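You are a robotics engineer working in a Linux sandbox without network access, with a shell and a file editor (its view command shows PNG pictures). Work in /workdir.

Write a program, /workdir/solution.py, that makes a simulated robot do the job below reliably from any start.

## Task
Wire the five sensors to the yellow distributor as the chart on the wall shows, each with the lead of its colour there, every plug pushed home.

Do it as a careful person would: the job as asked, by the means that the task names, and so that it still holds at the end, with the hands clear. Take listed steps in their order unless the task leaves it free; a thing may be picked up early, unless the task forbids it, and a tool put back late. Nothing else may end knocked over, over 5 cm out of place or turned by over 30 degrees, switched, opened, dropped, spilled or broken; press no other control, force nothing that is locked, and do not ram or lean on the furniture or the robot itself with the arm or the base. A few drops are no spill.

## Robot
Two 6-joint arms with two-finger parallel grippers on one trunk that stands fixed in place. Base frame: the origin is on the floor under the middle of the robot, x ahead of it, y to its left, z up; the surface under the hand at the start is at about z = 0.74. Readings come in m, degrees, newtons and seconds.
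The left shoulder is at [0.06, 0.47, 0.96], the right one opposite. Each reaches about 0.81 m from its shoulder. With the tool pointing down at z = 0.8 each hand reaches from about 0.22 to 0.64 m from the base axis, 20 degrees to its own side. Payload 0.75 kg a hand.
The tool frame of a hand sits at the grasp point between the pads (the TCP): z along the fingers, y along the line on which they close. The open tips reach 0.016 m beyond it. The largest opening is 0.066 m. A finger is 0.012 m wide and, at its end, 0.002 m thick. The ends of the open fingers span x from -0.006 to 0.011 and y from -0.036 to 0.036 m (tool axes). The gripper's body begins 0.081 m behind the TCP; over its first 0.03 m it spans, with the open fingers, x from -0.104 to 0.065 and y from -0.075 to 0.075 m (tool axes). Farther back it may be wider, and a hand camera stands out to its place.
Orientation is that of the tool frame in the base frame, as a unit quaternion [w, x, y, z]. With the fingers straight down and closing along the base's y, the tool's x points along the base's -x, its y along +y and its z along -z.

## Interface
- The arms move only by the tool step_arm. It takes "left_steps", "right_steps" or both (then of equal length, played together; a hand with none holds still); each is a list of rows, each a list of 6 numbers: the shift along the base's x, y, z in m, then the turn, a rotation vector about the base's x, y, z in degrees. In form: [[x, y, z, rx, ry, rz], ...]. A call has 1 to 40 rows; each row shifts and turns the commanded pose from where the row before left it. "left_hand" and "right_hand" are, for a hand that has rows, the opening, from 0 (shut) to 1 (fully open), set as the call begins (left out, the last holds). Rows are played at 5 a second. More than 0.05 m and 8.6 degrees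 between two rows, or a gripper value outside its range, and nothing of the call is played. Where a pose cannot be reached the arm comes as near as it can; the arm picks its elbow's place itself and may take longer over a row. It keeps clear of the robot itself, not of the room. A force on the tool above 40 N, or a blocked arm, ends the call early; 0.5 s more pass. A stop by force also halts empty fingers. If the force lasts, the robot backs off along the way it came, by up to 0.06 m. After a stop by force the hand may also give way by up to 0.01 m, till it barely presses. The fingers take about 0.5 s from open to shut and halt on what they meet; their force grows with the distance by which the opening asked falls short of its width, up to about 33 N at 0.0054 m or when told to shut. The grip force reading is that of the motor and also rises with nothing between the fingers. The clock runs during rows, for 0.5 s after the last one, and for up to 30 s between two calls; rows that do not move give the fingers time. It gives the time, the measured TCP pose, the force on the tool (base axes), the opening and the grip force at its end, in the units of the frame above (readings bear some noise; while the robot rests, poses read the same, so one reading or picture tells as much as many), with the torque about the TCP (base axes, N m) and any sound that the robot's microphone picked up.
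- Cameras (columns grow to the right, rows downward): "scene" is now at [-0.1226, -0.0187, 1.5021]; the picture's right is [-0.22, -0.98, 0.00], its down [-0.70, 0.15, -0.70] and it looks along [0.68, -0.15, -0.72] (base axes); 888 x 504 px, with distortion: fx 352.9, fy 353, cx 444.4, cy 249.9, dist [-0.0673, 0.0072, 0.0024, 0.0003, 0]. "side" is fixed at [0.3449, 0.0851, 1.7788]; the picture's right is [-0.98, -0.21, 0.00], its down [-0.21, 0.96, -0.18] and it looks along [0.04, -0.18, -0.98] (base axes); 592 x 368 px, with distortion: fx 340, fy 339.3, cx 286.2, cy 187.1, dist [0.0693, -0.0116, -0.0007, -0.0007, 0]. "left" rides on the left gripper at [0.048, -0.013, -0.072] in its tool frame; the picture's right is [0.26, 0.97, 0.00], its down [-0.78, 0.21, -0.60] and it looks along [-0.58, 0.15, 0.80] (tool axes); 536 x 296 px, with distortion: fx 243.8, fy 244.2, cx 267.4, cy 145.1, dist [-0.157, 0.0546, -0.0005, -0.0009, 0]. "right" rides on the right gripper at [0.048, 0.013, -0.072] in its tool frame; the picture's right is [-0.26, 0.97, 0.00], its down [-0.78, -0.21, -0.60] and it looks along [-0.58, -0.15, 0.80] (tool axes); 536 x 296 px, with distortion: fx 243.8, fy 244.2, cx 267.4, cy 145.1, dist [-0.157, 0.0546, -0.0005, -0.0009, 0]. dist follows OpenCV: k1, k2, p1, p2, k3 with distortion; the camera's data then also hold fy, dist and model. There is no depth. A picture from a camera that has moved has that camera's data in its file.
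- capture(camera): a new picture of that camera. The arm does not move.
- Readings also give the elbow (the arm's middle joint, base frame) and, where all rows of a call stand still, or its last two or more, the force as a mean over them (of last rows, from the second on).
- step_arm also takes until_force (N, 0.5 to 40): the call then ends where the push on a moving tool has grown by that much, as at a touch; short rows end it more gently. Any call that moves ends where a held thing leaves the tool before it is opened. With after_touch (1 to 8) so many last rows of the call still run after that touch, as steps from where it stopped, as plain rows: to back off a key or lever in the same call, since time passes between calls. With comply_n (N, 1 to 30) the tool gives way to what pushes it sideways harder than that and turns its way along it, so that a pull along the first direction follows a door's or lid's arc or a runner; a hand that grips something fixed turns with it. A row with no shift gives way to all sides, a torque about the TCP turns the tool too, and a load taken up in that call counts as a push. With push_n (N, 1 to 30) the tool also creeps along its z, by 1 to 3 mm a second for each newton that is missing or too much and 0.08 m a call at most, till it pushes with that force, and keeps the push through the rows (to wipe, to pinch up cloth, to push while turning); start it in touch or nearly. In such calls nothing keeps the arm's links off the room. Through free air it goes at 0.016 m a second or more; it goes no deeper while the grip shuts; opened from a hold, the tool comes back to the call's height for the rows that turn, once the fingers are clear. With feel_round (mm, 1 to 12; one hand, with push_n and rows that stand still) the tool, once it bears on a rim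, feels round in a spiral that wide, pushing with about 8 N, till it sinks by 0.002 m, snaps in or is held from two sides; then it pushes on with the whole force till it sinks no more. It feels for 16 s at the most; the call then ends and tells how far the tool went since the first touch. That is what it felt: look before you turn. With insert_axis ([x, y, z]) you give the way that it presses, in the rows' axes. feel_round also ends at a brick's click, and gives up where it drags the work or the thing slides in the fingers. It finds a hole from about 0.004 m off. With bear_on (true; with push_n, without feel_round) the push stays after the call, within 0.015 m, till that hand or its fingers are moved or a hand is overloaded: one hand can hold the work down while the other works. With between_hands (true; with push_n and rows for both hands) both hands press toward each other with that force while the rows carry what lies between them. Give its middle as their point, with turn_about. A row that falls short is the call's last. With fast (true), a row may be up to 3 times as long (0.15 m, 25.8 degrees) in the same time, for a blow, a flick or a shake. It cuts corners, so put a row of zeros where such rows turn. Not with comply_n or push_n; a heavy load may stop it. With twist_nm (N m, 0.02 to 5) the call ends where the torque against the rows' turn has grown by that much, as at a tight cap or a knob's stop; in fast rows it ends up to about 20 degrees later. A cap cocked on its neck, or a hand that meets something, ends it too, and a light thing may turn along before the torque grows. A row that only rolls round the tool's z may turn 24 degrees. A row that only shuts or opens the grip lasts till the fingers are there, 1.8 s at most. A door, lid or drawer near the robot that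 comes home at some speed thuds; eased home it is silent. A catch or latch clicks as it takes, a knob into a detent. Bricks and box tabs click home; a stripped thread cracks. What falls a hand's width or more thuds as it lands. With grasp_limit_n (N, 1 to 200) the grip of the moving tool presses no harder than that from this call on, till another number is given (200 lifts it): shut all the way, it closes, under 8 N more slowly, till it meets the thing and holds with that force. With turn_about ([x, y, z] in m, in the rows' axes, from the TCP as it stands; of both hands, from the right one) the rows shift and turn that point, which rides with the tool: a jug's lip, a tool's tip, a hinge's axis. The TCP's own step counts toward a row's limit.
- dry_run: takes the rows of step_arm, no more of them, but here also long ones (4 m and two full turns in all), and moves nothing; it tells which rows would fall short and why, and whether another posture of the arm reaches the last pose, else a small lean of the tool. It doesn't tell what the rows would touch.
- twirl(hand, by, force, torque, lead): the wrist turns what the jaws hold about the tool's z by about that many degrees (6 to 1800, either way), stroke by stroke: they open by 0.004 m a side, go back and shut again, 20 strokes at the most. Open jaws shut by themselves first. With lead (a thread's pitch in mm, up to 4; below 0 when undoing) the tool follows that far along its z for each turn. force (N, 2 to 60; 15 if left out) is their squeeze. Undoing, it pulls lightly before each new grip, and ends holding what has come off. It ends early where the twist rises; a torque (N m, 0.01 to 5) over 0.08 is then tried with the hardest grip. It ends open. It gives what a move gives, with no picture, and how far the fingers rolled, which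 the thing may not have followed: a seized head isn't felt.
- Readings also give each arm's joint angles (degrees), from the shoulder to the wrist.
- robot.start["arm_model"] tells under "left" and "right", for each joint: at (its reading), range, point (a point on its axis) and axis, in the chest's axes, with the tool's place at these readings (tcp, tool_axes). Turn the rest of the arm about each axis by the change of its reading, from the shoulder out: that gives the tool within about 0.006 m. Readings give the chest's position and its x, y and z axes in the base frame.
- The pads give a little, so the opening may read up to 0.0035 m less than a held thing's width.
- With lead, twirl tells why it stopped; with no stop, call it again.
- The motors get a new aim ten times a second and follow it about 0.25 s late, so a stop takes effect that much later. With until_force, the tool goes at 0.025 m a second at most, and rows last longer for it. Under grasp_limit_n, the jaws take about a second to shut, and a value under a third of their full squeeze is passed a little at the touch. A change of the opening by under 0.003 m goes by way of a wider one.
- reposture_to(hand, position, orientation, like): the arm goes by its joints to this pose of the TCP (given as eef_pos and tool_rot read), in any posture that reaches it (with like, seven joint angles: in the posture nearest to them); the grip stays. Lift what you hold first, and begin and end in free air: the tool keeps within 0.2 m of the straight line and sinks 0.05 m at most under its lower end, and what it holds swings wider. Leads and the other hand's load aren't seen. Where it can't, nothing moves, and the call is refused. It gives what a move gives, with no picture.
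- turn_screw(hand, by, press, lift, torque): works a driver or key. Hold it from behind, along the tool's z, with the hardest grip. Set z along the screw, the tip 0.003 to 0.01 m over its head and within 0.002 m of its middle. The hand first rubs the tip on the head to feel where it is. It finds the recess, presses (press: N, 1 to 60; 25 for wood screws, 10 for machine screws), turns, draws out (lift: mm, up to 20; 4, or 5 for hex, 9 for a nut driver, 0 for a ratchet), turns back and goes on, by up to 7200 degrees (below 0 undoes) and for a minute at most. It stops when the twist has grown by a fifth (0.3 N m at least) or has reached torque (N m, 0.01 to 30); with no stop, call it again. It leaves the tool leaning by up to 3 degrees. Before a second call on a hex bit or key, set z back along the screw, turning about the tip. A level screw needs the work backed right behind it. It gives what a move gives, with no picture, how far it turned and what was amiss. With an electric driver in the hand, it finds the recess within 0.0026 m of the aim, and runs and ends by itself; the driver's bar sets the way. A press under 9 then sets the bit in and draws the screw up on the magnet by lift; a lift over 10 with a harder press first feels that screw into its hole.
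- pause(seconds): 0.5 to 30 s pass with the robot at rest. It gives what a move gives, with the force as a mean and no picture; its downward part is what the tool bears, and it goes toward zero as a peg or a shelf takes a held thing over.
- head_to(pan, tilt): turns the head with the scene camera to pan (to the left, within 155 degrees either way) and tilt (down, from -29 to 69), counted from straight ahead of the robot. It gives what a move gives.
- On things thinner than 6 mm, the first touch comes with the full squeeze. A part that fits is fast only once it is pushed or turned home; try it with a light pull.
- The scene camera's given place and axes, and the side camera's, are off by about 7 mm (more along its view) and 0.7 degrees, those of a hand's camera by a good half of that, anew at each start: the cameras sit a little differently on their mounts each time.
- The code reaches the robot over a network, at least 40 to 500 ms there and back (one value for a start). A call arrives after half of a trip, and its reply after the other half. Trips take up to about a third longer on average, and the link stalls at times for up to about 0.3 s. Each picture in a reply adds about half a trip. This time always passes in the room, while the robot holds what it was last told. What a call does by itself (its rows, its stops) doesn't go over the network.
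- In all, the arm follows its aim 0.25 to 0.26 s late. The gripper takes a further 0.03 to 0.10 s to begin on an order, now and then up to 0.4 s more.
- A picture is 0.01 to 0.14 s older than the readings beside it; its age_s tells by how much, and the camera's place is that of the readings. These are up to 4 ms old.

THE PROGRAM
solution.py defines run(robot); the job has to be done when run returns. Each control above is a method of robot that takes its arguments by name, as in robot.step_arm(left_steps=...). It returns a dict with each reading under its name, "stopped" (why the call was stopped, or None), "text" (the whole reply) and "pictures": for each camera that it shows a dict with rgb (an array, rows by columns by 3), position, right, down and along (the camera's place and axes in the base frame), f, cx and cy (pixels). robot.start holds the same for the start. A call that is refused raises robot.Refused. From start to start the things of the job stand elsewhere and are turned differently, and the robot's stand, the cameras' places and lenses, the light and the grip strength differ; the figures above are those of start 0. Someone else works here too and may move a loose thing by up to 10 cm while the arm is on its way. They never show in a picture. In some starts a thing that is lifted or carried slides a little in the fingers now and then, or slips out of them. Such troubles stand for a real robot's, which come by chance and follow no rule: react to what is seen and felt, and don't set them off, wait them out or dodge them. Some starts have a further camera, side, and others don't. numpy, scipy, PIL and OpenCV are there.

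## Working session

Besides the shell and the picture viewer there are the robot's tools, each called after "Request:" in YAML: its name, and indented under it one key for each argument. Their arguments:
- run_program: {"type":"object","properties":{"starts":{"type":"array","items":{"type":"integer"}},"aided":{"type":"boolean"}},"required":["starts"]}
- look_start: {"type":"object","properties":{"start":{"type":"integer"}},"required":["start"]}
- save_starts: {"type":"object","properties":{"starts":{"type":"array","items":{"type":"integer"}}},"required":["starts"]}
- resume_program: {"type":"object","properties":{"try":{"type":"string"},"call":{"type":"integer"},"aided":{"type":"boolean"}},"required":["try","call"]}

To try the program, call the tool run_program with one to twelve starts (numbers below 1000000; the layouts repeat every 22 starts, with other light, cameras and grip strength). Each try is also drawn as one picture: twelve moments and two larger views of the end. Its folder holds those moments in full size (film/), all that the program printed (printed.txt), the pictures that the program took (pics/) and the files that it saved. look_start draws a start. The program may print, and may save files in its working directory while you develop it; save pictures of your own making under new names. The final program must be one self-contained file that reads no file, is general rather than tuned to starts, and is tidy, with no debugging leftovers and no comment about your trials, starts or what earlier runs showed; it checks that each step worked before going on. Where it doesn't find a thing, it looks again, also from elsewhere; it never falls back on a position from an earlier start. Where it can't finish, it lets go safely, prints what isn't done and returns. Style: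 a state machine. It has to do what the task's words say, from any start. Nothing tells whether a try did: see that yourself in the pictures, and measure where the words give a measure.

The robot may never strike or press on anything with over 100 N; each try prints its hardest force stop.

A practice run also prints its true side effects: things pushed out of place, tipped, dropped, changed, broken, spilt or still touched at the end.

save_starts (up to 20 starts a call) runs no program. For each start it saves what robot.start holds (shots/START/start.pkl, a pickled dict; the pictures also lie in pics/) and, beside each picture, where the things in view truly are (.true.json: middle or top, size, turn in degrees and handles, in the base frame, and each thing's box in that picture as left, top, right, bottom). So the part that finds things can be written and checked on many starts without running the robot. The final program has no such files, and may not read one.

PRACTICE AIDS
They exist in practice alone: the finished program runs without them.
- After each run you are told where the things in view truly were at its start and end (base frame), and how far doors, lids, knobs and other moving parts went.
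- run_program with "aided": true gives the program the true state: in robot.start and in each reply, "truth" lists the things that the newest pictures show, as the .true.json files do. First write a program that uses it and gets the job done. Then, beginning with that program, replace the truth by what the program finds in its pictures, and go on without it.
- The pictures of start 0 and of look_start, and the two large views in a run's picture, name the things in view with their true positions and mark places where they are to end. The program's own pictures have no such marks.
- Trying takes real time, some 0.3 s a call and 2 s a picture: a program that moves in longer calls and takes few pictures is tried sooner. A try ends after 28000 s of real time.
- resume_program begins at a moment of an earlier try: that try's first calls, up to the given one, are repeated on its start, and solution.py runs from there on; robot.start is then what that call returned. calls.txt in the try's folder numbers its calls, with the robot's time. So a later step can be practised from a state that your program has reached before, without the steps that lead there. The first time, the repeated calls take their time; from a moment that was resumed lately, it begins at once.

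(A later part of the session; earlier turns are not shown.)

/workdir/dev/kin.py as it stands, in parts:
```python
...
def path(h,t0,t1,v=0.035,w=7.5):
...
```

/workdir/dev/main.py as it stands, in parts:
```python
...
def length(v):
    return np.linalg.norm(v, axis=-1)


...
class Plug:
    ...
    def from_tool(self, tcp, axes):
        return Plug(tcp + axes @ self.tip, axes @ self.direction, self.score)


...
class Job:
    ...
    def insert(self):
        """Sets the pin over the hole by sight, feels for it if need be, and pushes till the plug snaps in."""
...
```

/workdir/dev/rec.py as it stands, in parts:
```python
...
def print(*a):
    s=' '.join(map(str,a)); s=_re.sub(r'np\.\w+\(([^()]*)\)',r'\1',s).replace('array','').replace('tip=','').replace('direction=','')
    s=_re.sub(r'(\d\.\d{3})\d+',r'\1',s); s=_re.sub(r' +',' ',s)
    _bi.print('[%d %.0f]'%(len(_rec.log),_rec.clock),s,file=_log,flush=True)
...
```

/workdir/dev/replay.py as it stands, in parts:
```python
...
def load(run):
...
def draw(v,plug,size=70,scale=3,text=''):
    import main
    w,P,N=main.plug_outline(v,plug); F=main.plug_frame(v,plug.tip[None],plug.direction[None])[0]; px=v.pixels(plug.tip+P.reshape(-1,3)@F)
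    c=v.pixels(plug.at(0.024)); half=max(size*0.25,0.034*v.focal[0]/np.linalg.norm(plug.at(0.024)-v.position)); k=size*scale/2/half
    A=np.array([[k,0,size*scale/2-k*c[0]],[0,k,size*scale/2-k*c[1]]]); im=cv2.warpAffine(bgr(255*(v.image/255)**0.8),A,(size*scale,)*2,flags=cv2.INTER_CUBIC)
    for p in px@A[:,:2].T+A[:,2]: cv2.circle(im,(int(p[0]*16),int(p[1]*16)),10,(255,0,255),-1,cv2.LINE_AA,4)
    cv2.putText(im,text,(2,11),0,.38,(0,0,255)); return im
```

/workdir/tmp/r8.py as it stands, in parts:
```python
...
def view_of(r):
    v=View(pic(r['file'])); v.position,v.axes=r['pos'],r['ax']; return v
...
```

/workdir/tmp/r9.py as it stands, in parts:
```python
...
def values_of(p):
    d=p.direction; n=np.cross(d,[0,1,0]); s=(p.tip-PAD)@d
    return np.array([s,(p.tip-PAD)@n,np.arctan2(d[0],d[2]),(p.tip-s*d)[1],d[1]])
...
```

```bash
cd /workdir && export OMP_NUM_THREADS=1 && cat > tmp/r10.py <<'E'
import sys; sys.path.insert(0,'/workdir/tmp')
from r9 import *
out=pickle.load(open('/workdir/tmp/held_out.pkl','rb')); ims=[]
for r,p,e in out:
    if length(e)>4:
        v=view_of(r); w=values_of(p)
        im=draw(v,p.from_tool(r['tcp'],r['axes']),size=70,scale=3,text='%s:%d %s e%.0f t%.0f s%.2f'%(r['run'][9:],r['i'],r['kind'][:3],length(e),np.degrees(w[2]),p.score)); ims.append(im)
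        print(r['run'][9:],r['i'],r['kind'],r['colour'],e,'true',r['true']*1e3,r['tilt'],w[:2]*1e3)
ims=ims[:32]; ims+=[ims[0]*0]*(-len(ims)%8)
cv2.imwrite('/workdir/tmp/v.png',np.vstack([np.hstack(ims[k:k+8]) for k in range(0,len(ims),8)]))
E
python tmp/r10.py
```

```text
19 397 hover orange [-4.   0.5 -3.1] true [ 2.6 -1.4 11.6] 15 [22.   0.5]
21 209 reseated grey [  8.3   2.  -10.6] true [13.4 -0.3 22. ] 90 [45.1 -4.4]
21 1297 reseated yellow [6.5 3.2 1.3] true [-11.4  -2.3  -3.6] 76 [11.7  4. ]
21 599 hover yellow [ 0.6  0.7 -5.9] true [13.3 -0.5 19.4] 23 [38.  -2.5]
21 1218 low look yellow [15.2  2.8 -1.1] true [ 6.3 -0.4 16.5] 4 [45.5 -4.7]
22 209 reseated grey [-1.   3.9 -1.5] true [-1.5 -4.   6.6] 83 [18.7 -0.6]
22 291 reseated grey [ 0.5  5.  -2.1] true [-3.  -5.1  5.2] 83 [16.8 -0.7]
22 773 reseated yellow [4.8 3.6 0.6] true [-10.1  -3.3  -4.4] 81 [10.   4.1]
22 815 reseated yellow [ 0.4 10.1  0.4] true [  5.3 -10.1  12.7] 89 [30.3 -1.3]
22 916 reseated yellow [-2.   1.2 -3.8] true [13.9 -1.2  5.9] 53 [ 17.3 -12.5]
22 945 reseated yellow [-1.7  3.6 -0.2] true [ 8.7 -4.  15.1] 89 [32.5 -1.1]
22 166 hover grey [ 1.6  2.8 -2.5] true [ 3.8 -3.8 15.2] 1 [29.9 -1. ]
22 492 hover yellow [ -6.5  -0.  -10.3] true [ 2.4 -0.3 12.9] 15 [16. -2.]
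22 518 hover yellow [19.7  0.2  9.6] true [ 0.7  0.1 13.9] 49 [48.5 -0.4]
22 523 low look yellow [20.2 -1.5  2.6] true [-0.2  0.9 14.1] 44 [44.8 -2. ]
22 528 low look yellow [ -6.   -2.7 -13.9] true [ 4.9  2.1 17.8] 51 [18.2 -1.6]
22 871 hover yellow [16.1  0.1  1.4] true [ 3.6 -0.1  9.4] 6 [42.6 -5.5]
22 1045 hover yellow [-8.1  0.3 -6.1] true [ 1.8  0.  13.1] 9 [16.9 -0.7]
23 338 reseated yellow [-2.1  0.7  4.4] true [ 9.3 -0.6  8. ] 64 [29.5 -5.2]
23 428 reseated yellow [-1.9  1.4  3.5] true [ 6.  -0.8  8. ] 73 [27.6 -2.3]
23 324 hover yellow [  8.    0.6 -17.1] true [11.3 -0.8 18.4] 1 [43.1 -7.9]
23 471 hover yellow [13.3  0.7  8. ] true [ 6.3 -0.4 12. ] 21 [45.9 -0.7]
33 293 reseated grey [-0.5 -3.4 -2.4] true [ 5.4  3.1 15.5] 84 [29.5 -1.6]
33 391 hover grey [-16.2   1.9 -27.4] true [11.9 -1.5 22. ] 23 [ 15.8 -13.4]
11 440 reseated grey [-4.4 -0.8  6. ] true [10.3  0.8  6.2] 63 [28.5 -4.4]
11 457 hover grey [-3.4  0.   2.7] true [-0.6 -0.5  4.2] 57 [19.4 -2.1]
16 195 reseated blue [  5.5  -1.3 -15.7] true [14.4  0.7 20.1] 91 [43.5 -5.7]
16 559 reseated yellow [10.1  2.8  6.4] true [-10.3  -1.5  -2.3] 88 [19.9 -3.8]
16 498 low look yellow [14.3 -1.  -3.6] true [7.3 0.9 6.7] 14 [45.8 -4.4]
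16 502 low look yellow [12.9 -1.8 -5. ] true [7.7 1.4 7.3] 1 [44.9 -5.1]
```

View /workdir/tmp/v.png

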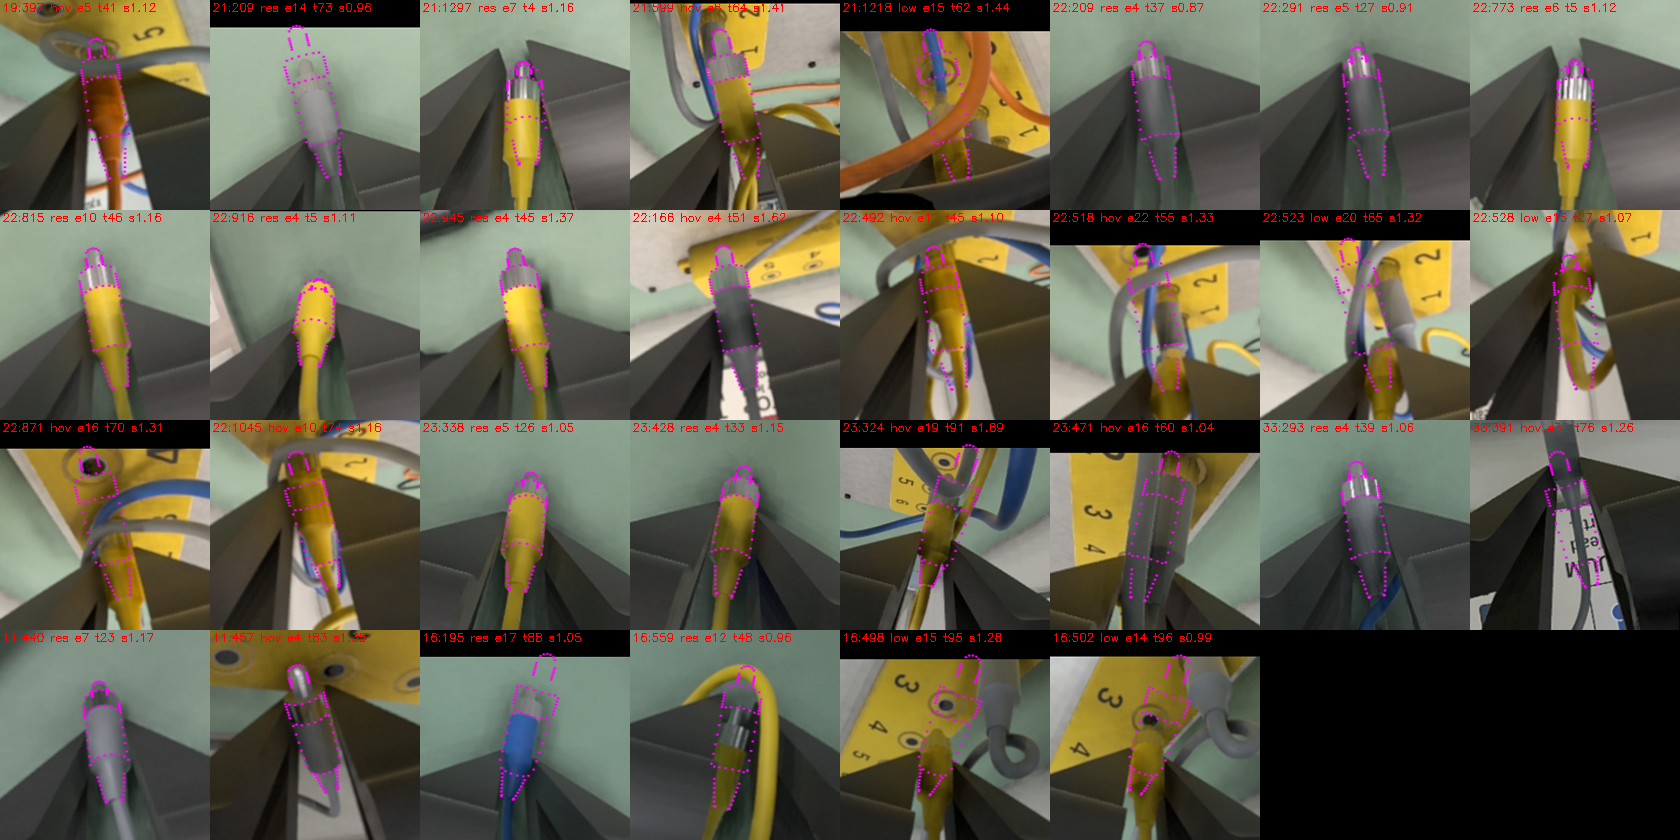

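```bash
cd /workdir && wc -l src/*.py && cat src/1_geometry.py src/3_plugs.py
```

```text
  225 src/1_geometry.py
  230 src/2_survey.py
  211 src/3_plugs.py
  388 src/4_motion.py
  362 src/5_skills.py
  157 src/6_plan.py
  382 src/7_job.py
 1955 total
"""Wires the five sensors to the distributor as the chart on the wall shows.

The robot surveys the table, reads the chart and calibrates both arms on the
sockets.  A state machine then takes one plug after the other: find it, lay it
where it can be gripped at a slant, grip it, carry it over, push it home and
check that it holds.  Lengths are in metres and angles in radians.
"""
from collections import Counter
from contextlib import suppress
from copy import deepcopy
from dataclasses import dataclass, field, replace
from itertools import islice, permutations, product

import cv2
import numpy as np
from scipy.spatial.transform import Rotation

SIDES = ("left", "right")
UP = np.array([0.0, 0.0, 1.0])
TABLE_Z = 0.74

# The arm: yaw, shoulder, elbow, roll, pitch and twist joints.
SHOULDER = {"left": np.array([0.06, 0.47, 0.96]), "right": np.array([0.06, -0.47, 0.96])}
UPPER_ARM = np.array([0.0596, 0.0, 0.3])
FOREARM = 0.3
HAND = 0.1998
JOINT_MIN = np.radians([-150, -95, 32, -150, 16, -168])
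JOINT_MAX = np.radians([150, 65, 165, 150, 118, 168])
FULL_OPENING = 0.066

# The panel, from the socket of its middle sensor: six ports, then five sensors, each from left to right.
PORTS = range(6)
SENSORS = range(6, 11)
SOCKETS = np.array([[0.116, 0.08 - 0.032 * i, 0.772] for i in range(6)]
                   + [[0.0, 0.128 - 0.064 * i, z] for i, z in enumerate([0.782, 0.776, 0.770, 0.774, 0.772])])


class Setback(Exception):
    """A step did not work; the state machine recovers and tries again."""


def unit(v):
    return v / np.linalg.norm(v, axis=-1, keepdims=True)


def length(v):
    return np.linalg.norm(v, axis=-1)


def heading(angle):
    return np.stack([np.cos(angle), np.sin(angle), np.zeros_like(angle)], -1)


def grid(*axes):
    """All combinations of the values, as rows."""
    return np.stack(np.meshgrid(*axes, indexing="ij"), -1).reshape(-1, len(axes))


def plane_rotation(angle, i, j):
    m = np.zeros(np.shape(angle) + (3, 3))
    m[..., 3 - i - j, 3 - i - j] = 1
    m[..., i, i] = m[..., j, j] = np.cos(angle)
    m[..., j, i] = np.sin(angle)
    m[..., i, j] = -m[..., j, i]
    return m


def rot_y(angle):
    return plane_rotation(angle, 2, 0)


def rot_z(angle):
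    return plane_rotation(angle, 0, 1)


def turned(axes, v):
    return (axes @ np.asarray(v)[..., None])[..., 0]


def transposed(axes):
    return np.swapaxes(axes, -1, -2)


def tool_axes(azimuth, tilt):
    """Fingers leaning from straight down toward the azimuth; a positive tilt puts the hand's camera low."""
    return rot_z(azimuth) @ rot_y(-np.asarray(tilt)) @ np.diag([-1.0, 1.0, -1.0])


def forward(side, joints):
    """The TCP, the tool's axes and the elbow at these joint angles."""
    yaw, shoulder, elbow, roll, pitch, twist = np.moveaxis(joints, -1, 0)
    upper = rot_z(yaw) @ rot_y(shoulder)
    fore = upper @ rot_y(elbow)
    axes = fore @ rot_z(roll) @ rot_y(pitch) @ rot_z(twist)
    elbow_at = SHOULDER[side] + upper @ UPPER_ARM
    return elbow_at + FOREARM * fore[..., 2] + HAND * axes[..., 2], axes, elbow_at


def arm_joints(offset, link):
    """Yaw, shoulder and elbow that put the end of a link, fixed to the forearm, at this offset from the shoulder."""
    with np.errstate(invalid="ignore"):
        radius = np.sqrt(offset[..., 0] ** 2 + offset[..., 1] ** 2 - link[..., 1] ** 2)
        upper, lower = length(UPPER_ARM), np.hypot(link[..., 0], link[..., 2])
        bend = np.arccos((radius ** 2 + offset[..., 2] ** 2 - upper ** 2 - lower ** 2) / (2 * upper * lower))
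    crank = np.arctan2(UPPER_ARM[0], UPPER_ARM[2])
    yaw = np.arctan2(offset[..., 1], offset[..., 0]) - np.arctan2(link[..., 1], radius)
    rise = np.arctan2(radius, offset[..., 2]) - np.arctan2(lower * np.sin(bend), upper + lower * np.cos(bend))
    return np.stack([yaw, rise - crank, bend + crank - np.arctan2(link[..., 0], link[..., 2])], -1)


def inverse(side, tcp, axes):
    """Joint angles for a pose of the tool; NaN where it is out of reach."""
    arm = arm_joints(tcp - HAND * axes[..., 2] - SHOULDER[side], FOREARM * UP)
    m = transposed(rot_z(arm[..., 0]) @ rot_y(arm[..., 1] + arm[..., 2])) @ axes
    wrist = [np.arctan2(m[..., 1, 2], m[..., 0, 2]), np.arccos(np.clip(m[..., 2, 2], -1, 1)),
             np.arctan2(m[..., 2, 1], -m[..., 2, 0])]
    return np.concatenate([arm, np.stack(wrist, -1)], -1)


def joint_room(joints):
    """How far the nearest joint is from the end of its useful range; negative when out of reach."""
    return np.nan_to_num(np.minimum(joints - JOINT_MIN, JOINT_MAX - joints).min(-1), nan=-1.0)


def sweep(side, start, goal, count=60):
    """Joint angles on a way where the wrist turns evenly and the TCP, if it can, keeps to a straight line."""
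    share = np.linspace(0, 1, count)[:, None]
    way = start + share * (goal - start)
    first, last = forward(side, start)[0], forward(side, goal)[0]
    link = FOREARM * UP + HAND * (rot_z(way[:, 3]) @ rot_y(way[:, 4]))[..., 2]
    arm = arm_joints(first + share * (last - first) - SHOULDER[side], link)
    if np.isfinite(arm).all() and arm[:, 2].min() > min(start[2], goal[2], JOINT_MIN[2]) - 0.1:
        way[:, :3] = arm
    return way


def rows_between(tcp, axes):
    turns = Rotation.from_matrix(axes[1:] @ transposed(axes[:-1])).as_rotvec(degrees=True)
    return np.hstack([np.diff(tcp, axis=0), turns])


def rows_along(side, way, stride):
    """Rows for step_arm that follow a way of joint angles with a soft start and end."""
    fine = rows_between(*forward(side, way)[:2])
    effort = np.max([length(fine[:, :3]) / stride, length(fine[:, 3:]) / (215 * stride),
                     np.abs(np.diff(way, axis=0)).max(-1) / (5 * stride)], axis=0)
    done = np.concatenate([[0], np.cumsum(effort + 1e-9)])
    count = 1
    while (strides := np.minimum(1, 0.35 * np.minimum(np.arange(1, count + 1), np.arange(count, 0, -1)))).sum() < done[-1]:
        count += 1
    marks = done[-1] * np.concatenate([[0], np.cumsum(strides)]) / strides.sum()
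    return rows_between(*forward(side, np.stack([np.interp(marks, done, q) for q in way.T], -1))[:2])


def hand_spheres(side, opening):
    """Spheres (x, y, z, radius in tool axes) that cover the hand, without its fingertips."""
    half = opening / 2
    mirrored = [(0, half + 0.005, -0.004, 0.008), (0, half + 0.010, -0.020, 0.013), (0, half + 0.018, -0.042, 0.019),
                (0, half + 0.042, -0.052, 0.019), (0, half + 0.02, -0.068, 0.02)]
    mirrored += [(x, y, -0.096, 0.017) for x in (-0.016, 0.016) for y in (0.012, 0.036, 0.060)]
    mirrored += [(-0.088, 0.01, -0.108, 0.017), (-0.085, 0.01, -0.125, 0.017)]
    camera_y = -0.013 if side == "left" else 0.013
    single = [(0.048, camera_y, -0.074, 0.019), (0.042, camera_y, -0.098, 0.019), (-0.055, 0, -0.115, 0.022),
              (0, 0, -0.135, 0.04), (0, 0, -0.17, 0.038), (0, 0, -HAND, 0.04)]
    return np.array(mirrored + [(x, -y, z, r) for x, y, z, r in mirrored] + single)


def arm_spheres(side, joints, opening):
    """Centres and radii of spheres that cover the hand and the forearm."""
    tcp, axes, elbow = forward(side, joints)
    hand = hand_spheres(side, opening)
    wrist = (tcp - HAND * axes[..., 2])[..., None, :]
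    forearm = wrist + np.linspace(0.2, 1, 5)[:, None] * (elbow[..., None, :] - wrist)
    centres = np.concatenate([tcp[..., None, :] + hand[:, :3] @ transposed(axes), forearm], -2)
    return centres, np.concatenate([hand[:, 3], np.full(5, 0.04)])


class View:
    """A picture together with the place and the lens of its camera."""

    def __init__(self, picture):
        self.image = np.asarray(picture["rgb"], np.float32)
        self.position = np.array(picture["position"], float)
        axes = np.array([picture["right"], picture["down"], picture["along"]], float).T
        self.axes = Rotation.from_matrix(axes).as_matrix()
        self.focal = np.array([picture["f"], picture.get("fy", picture["f"])])
        self.centre = np.array([picture["cx"], picture["cy"]])
        self.distortion = np.array(picture.get("dist", np.zeros(5)), float)
        self.visible = np.zeros(self.image.shape[:2], np.float32)
        self.visible[1:-1, 1:-1] = 1

    def pixels(self, points):
        local = (points - self.position) @ self.axes
        depth = np.maximum(local[..., 2], 0.5 * np.hypot(local[..., 0], local[..., 1]) + 1e-9)
        x, y = local[..., 0] / depth, local[..., 1] / depth
        k1, k2, p1, p2, _ = self.distortion
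        r2 = x * x + y * y
        gain = 1 + r2 * (k1 + k2 * r2) + 2 * p1 * y + 2 * p2 * x
        return np.stack([x * gain + p2 * r2, y * gain + p1 * r2], -1) * self.focal + self.centre

    def sample(self, points, layer=None):
        """The picture's colours, or the values of another layer of its size, where these points are seen."""
        layer = self.image if layer is None else layer
        pixels = self.pixels(points).astype(np.float32)
        flat = pixels.reshape(-1, 2)
        padded = np.concatenate([flat, np.zeros((-len(flat) % 1024, 2), np.float32)]).reshape(-1, 1024, 2)
        values = cv2.remap(layer, padded, None, cv2.INTER_LINEAR).reshape((-1,) + layer.shape[2:])
        return values[:len(flat)].reshape(pixels.shape[:-1] + layer.shape[2:])

    def sees(self, points):
        return self.sample(points, self.visible) > 0.99

    def hide(self, corners):
        """Leaves the convex body with these corners out of what counts as visible."""
        cv2.fillConvexPoly(self.visible, cv2.convexHull(self.pixels(corners).astype(np.int32)), 0)

    def rays(self, points):
        """Directions to the points, in the camera's axes."""
        return unit((points - self.position) @ self.axes)


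def level_grid(low, high, z, step):
    """Points of a level rectangle, as an array of x by y by 3."""
    xs, ys = np.arange(low[0], high[0], step), np.arange(low[1], high[1], step)
    return grid(xs, ys, [z]).reshape(len(xs), len(ys), 3)


# ---------------------------------------------------------------- seeing plugs

# A plug, counted from its tip: pin, metal collar, coloured body, strain relief.
PIN_END, COLLAR_END, BODY_END, PLUG_LENGTH = 0.00955, 0.01645, 0.0354, 0.0474
PIN_RADIUS, COLLAR_RADIUS, BODY_RADIUS = 0.00262, 0.0061, 0.00583
GRIP_STATION = 0.0245
LYING_Z = TABLE_Z + 0.006

# How surfaces look beside the table's green: log red/green, log blue/green, log brightness and its spread.
LOOKS = {"table": (0.0, 0.0, -0.15, 0.4), "plate": (0.22, 0.06, 0.2, 0.22), "yellow": (0.34, -1.15, -0.15, 0.45),
         "orange": (0.82, -0.82, -0.2, 0.45), "blue": (-0.38, 0.68, -0.45, 0.45), "grey": (0.13, 0.15, -0.22, 0.25),
         "black": (0.13, 0.12, -1.2, 0.33)}


@dataclass
class Plug:
    """A plug's tip and the direction in which it points, or arrays of many such poses."""
    tip: np.ndarray
    direction: np.ndarray
    score: float = 0.0

    def __getitem__(self, index):
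        return Plug(self.tip[index], self.direction[index], self.score[index])

    def at(self, station):
        return self.tip - station * self.direction

    def to_tool(self, tcp, axes):
        return Plug((self.tip - tcp) @ axes, self.direction @ axes, self.score)

    def from_tool(self, tcp, axes):
        return Plug(tcp + axes @ self.tip, axes @ self.direction, self.score)


def surface_layers(view):
    """For each kind of surface, how likely each pixel shows it."""
    image = cv2.GaussianBlur(view.image, (0, 0), 0.6) + 6
    table = table_green(cv2.GaussianBlur(view.image, (0, 0), 1.5))
    if table.sum() < 300:
        raise Setback("the picture shows too little of the table to tell colours by")
    ratio = image / np.median(image[table], axis=0)
    chroma = np.log(ratio[..., 0] / ratio[..., 1]) + 1j * np.log(ratio[..., 2] / ratio[..., 1])
    brightness = np.log(ratio.mean(-1))
    noise = 0.025 + 1.5 / image.mean(-1)
    layers = {}
    for name, (redness, blueness, level, spread) in LOOKS.items():
        hue = complex(redness, blueness)
        off = (chroma - hue) * np.exp(-1j * np.angle(hue))
        misfit = ((off.real / (noise + 0.25 * abs(hue))) ** 2 + (off.imag / (noise + 0.08 * abs(hue))) ** 2
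                  + ((brightness - level) / spread) ** 2)
        layers[name] = np.exp(-0.5 * misfit)
    total = sum(layers.values()) + 0.004
    layers = {name: (layer / total).astype(np.float32) for name, layer in layers.items()}
    layers["metal"] = np.exp(-0.5 * (np.abs(chroma - complex(0.19, 0.12)) / (noise + 0.06)) ** 2).astype(np.float32)
    return layers


def plug_frame(view, tips, directions):
    """For each plug pose, rows of: backward along it, sideways in the picture, and toward the camera."""
    sideways = unit(np.cross(directions, tips - 0.02 * directions - view.position))
    return np.stack([-directions, sideways, np.cross(directions, sideways)], -2)


def colour_score(view, layers, colour, tips, directions):
    """How well the colours at each pose agree with a plug of this colour, from 0 to 1."""
    frames = plug_frame(view, tips, directions)

    def mean(name, stations, offsets):
        points = tips[:, None] + grid(stations, offsets, [0.0]) @ frames
        return view.sample(points, layers[name] * view.visible).mean(1)

    along_body = np.linspace(0.02, 0.032, 4)
    body = mean(colour, along_body, [-0.0035, 0, 0.0035])
    flanks = mean(colour, along_body, [-0.0095, 0.0095])
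    waist = mean(colour, [0.043, 0.047], [-0.006, 0.006])
    tail = mean(colour, [0.038, 0.042, 0.046, 0.05], [0])
    metal = (2 * mean("metal", [0.011, 0.014], [-0.003, 0, 0.003]) + mean("metal", [0.003, 0.006], [0])) / 3
    ahead = np.maximum(mean(colour, [-0.01, -0.007, -0.004], [0]), mean(colour, [0.002, 0.005], [-0.0058, 0.0058]))
    stained = 0 if colour == "grey" else mean(colour, [0.011, 0.014], [-0.003, 0, 0.003])
    return (body * (1 - flanks) * (1 - 0.6 * waist) * (0.3 + 0.7 * tail) * (0.3 + 0.7 * metal)
            * (1 - 0.8 * ahead) * (1 - 0.5 * stained))


def tint(view, colour, plug):
    return colour_score(view, surface_layers(view), colour, plug.tip[None], plug.direction[None])[0]


def plug_outline(view, plug):
    """The edges that a plug shows from about this side as weights, points and normals, in the axes of plug_frame."""
    share = np.linspace(0, 1, 6)[:, None]
    front = 1.8 * share - 0.9
    flanks = np.array([[-1.6], [-1.5], [-1.2], [1.2], [1.5], [1.6]])
    backward, sideways, toward = np.eye(3)
    sight = unit(plug_frame(view, plug.tip, plug.direction) @ (view.position - plug.tip))
    dome = np.cos(front) * np.cross(sight, sideways) + np.sin(front) * sideways
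    edges = [(1.5, PIN_RADIUS * (backward + dome), dome)]
    for weight, first, last in ((0.7, (0.003, PIN_RADIUS), (0.0062, PIN_RADIUS)),
                                (0.6, (PIN_END + 0.001, COLLAR_RADIUS), (COLLAR_END - 0.001, COLLAR_RADIUS)),
                                (0.4, (COLLAR_END + 0.002, BODY_RADIUS), (BODY_END - 0.001, BODY_RADIUS)),
                                (0.7, (0.039, 0.004), (0.046, 0.00275))):
        stations, radii = np.hsplit(first + share * np.subtract(last, first), 2)
        edges += [(weight, stations * backward + radii * side, np.tile(side, (6, 1))) for side in (sideways, -sideways)]
    for weight, station, radius, angles in ((1.0, PIN_END, COLLAR_RADIUS, front), (1.3, COLLAR_END, BODY_RADIUS, front),
                                            (1.2, BODY_END, BODY_RADIUS, front), (0.6, PLUG_LENGTH, 0.0023, flanks)):
        arc = np.sin(angles) * sideways + np.cos(angles) * toward
        edges.append((weight, station * backward + radius * arc, np.tile(backward, (6, 1))))
    return [np.array(column) for column in zip(*edges)]


class Outline:
    """Measures how well the outline of a plug near the guess, but for a hidden length at its tip, lies on edges."""

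    def __init__(self, view, guess, hidden=0.0):
        weights, points, normals = plug_outline(view, guess)
        shown = points[..., 0].min(1) >= hidden
        self.weights, self.points, self.normals = weights[shown] / weights[shown].sum(), points[shown], normals[shown]
        self.view = view
        self.shading = np.log(cv2.GaussianBlur(view.image, (0, 0), 0.6) + 25)
        self.pixel = length(guess.tip - view.position) / view.focal[0]

    def contrast(self, tips, directions, reach=0.0):
        frames = plug_frame(self.view, tips, directions)[:, None]
        across = max(reach, self.pixel) * self.normals
        inner, outer = (self.view.sample(tips[:, None, None] + points @ frames, self.shading)
                        for points in (self.points - across, self.points + across))
        return np.log1p(length(inner - outer) / 0.12).mean(2) @ self.weights


def fit_plug(view, guess, shifts, turns, hidden=0.0):
    """Lays the plug's outline on the edges in the picture.

    The plug may leave the guess by the given shifts and by turns about its body, each a vector whose length is the
    likely size of that error.
    """
    outline = Outline(view, guess, hidden)
    shifts, turns = np.array(shifts), np.array(turns)

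    def poses(values):
        directions = unit(guess.direction + np.cross(values[:, len(shifts):] @ turns, guess.direction))
        return guess.at(GRIP_STATION) + values[:, :len(shifts)] @ shifts + GRIP_STATION * directions, directions

    random = np.random.default_rng(0)
    spread = np.eye(len(shifts) + len(turns))
    best = np.zeros((1, len(spread)))
    for stage, count in enumerate([3000, 1000, 600, 400, 300, 300, 200, 200]):
        steps = random.standard_normal((count, len(spread))) @ spread
        values = np.concatenate([best, best[random.integers(len(best), size=count)] + steps])
        scores = outline.contrast(*poses(values), 0.001 * 0.75 ** stage) - 0.01 * (values ** 2).sum(1)
        best = values[np.argsort(-scores)[:30]]
        spread = 0.6 * np.linalg.cholesky(np.cov(best.T) + 1e-5 * np.eye(len(spread))).T
    tips, directions = poses(best[:1])
    return Plug(tips[0], directions[0], outline.contrast(tips, directions)[0])


def standing_height(looks):
    """How far a plug stands over its seat, and how clearly it shows, from pairs of a view and the mouth in it."""
    options = grid(np.arange(-0.001, 0.008, 0.0002), *[np.linspace(-0.1, 0.1, 11)] * 2)
    directions = unit(np.c_[options[:, 1:], -np.ones(len(options))])
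    tips = (PIN_END - options[:, :1]) * directions
    scores = np.mean([Outline(view, Plug(mouth - PIN_END * UP, -UP), PIN_END).contrast(mouth + tips, directions)
                      for view, mouth in looks], axis=0)
    return options[scores.argmax(), 0], scores.max()


def fit_lying(view, guess, sway=0.003):
    sideways = unit(np.cross(UP, guess.direction))
    return fit_plug(view, guess, [sway * guess.direction, sway * sideways, 0.002 * UP], [0.15 * UP, 0.07 * sideways])


def lying_plugs(view, colour, low, high):
    """Plugs of this colour that seem to lie flat within the rectangle, the likeliest first."""
    layers = surface_layers(view)
    points = level_grid(low, high, LYING_Z, 0.002)
    if min(points.shape[:2]) < 10:
        return []
    patch = view.sample(points, layers[colour] * view.visible)
    core = cv2.GaussianBlur(patch, (0, 0), 1.5)
    blobs = np.where(core > 0.45, core - cv2.GaussianBlur(patch, (0, 0), 5), 0)
    order = np.argsort(-blobs.ravel())[:min(400, (blobs > 0.12).sum())]
    if not len(order):
        return []
    directions = np.tile(heading(np.radians(np.arange(0, 360, 12))), (len(order), 1))
    middles = np.repeat(points.reshape(-1, 3)[order], 30, axis=0)
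    tips = middles + 0.026 * directions
    scores = colour_score(view, layers, colour, tips, directions)
    plugs = []
    while len(plugs) < 4 and scores.max() > 0.12:
        best = scores.argmax()
        plugs.append(Plug(tips[best], directions[best], scores[best]))
        scores = np.where(length(middles - middles[best]) < 0.011, 0, scores)
    return plugs


def hide_fingers(view, tcp, axes, width):
    wedge = [(x, y, 0.018) for x in (-0.008, 0.008) for y in (-0.001, 0.004)]
    wedge += [(x, y, z) for x in (-0.017, 0.018) for y, z in ((-0.001, -0.055), (0.037, -0.04))]
    knuckle = grid([-0.02, 0.021], [0.002, 0.062], [-0.034, -0.06])
    for corners in (np.array(wedge), knuckle):
        lines = corners[:, None, None] + np.linspace(0, 1, 9)[:, None] * (corners - corners[:, None])[:, :, None]
        for sign in (-1, 1):
            view.hide(tcp + (lines.reshape(-1, 3) + [0, width / 2, 0]) * [1, sign, 1] @ axes.T)


def finger_room(view, plug):
    """How much of the ground where the fingers come down beside the plug is bare, from 0 to 1."""
    layers = surface_layers(view)
    frame = np.array([-plug.direction, unit(np.cross(UP, plug.direction)), UP])
    spots = plug.tip + grid(np.linspace(0.018, 0.036, 7), [-0.017, -0.013, -0.01, 0.01, 0.013, 0.017], [-0.003]) @ frame
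    return float(view.sample(spots, layers["table"] + layers["plate"]).mean())
```

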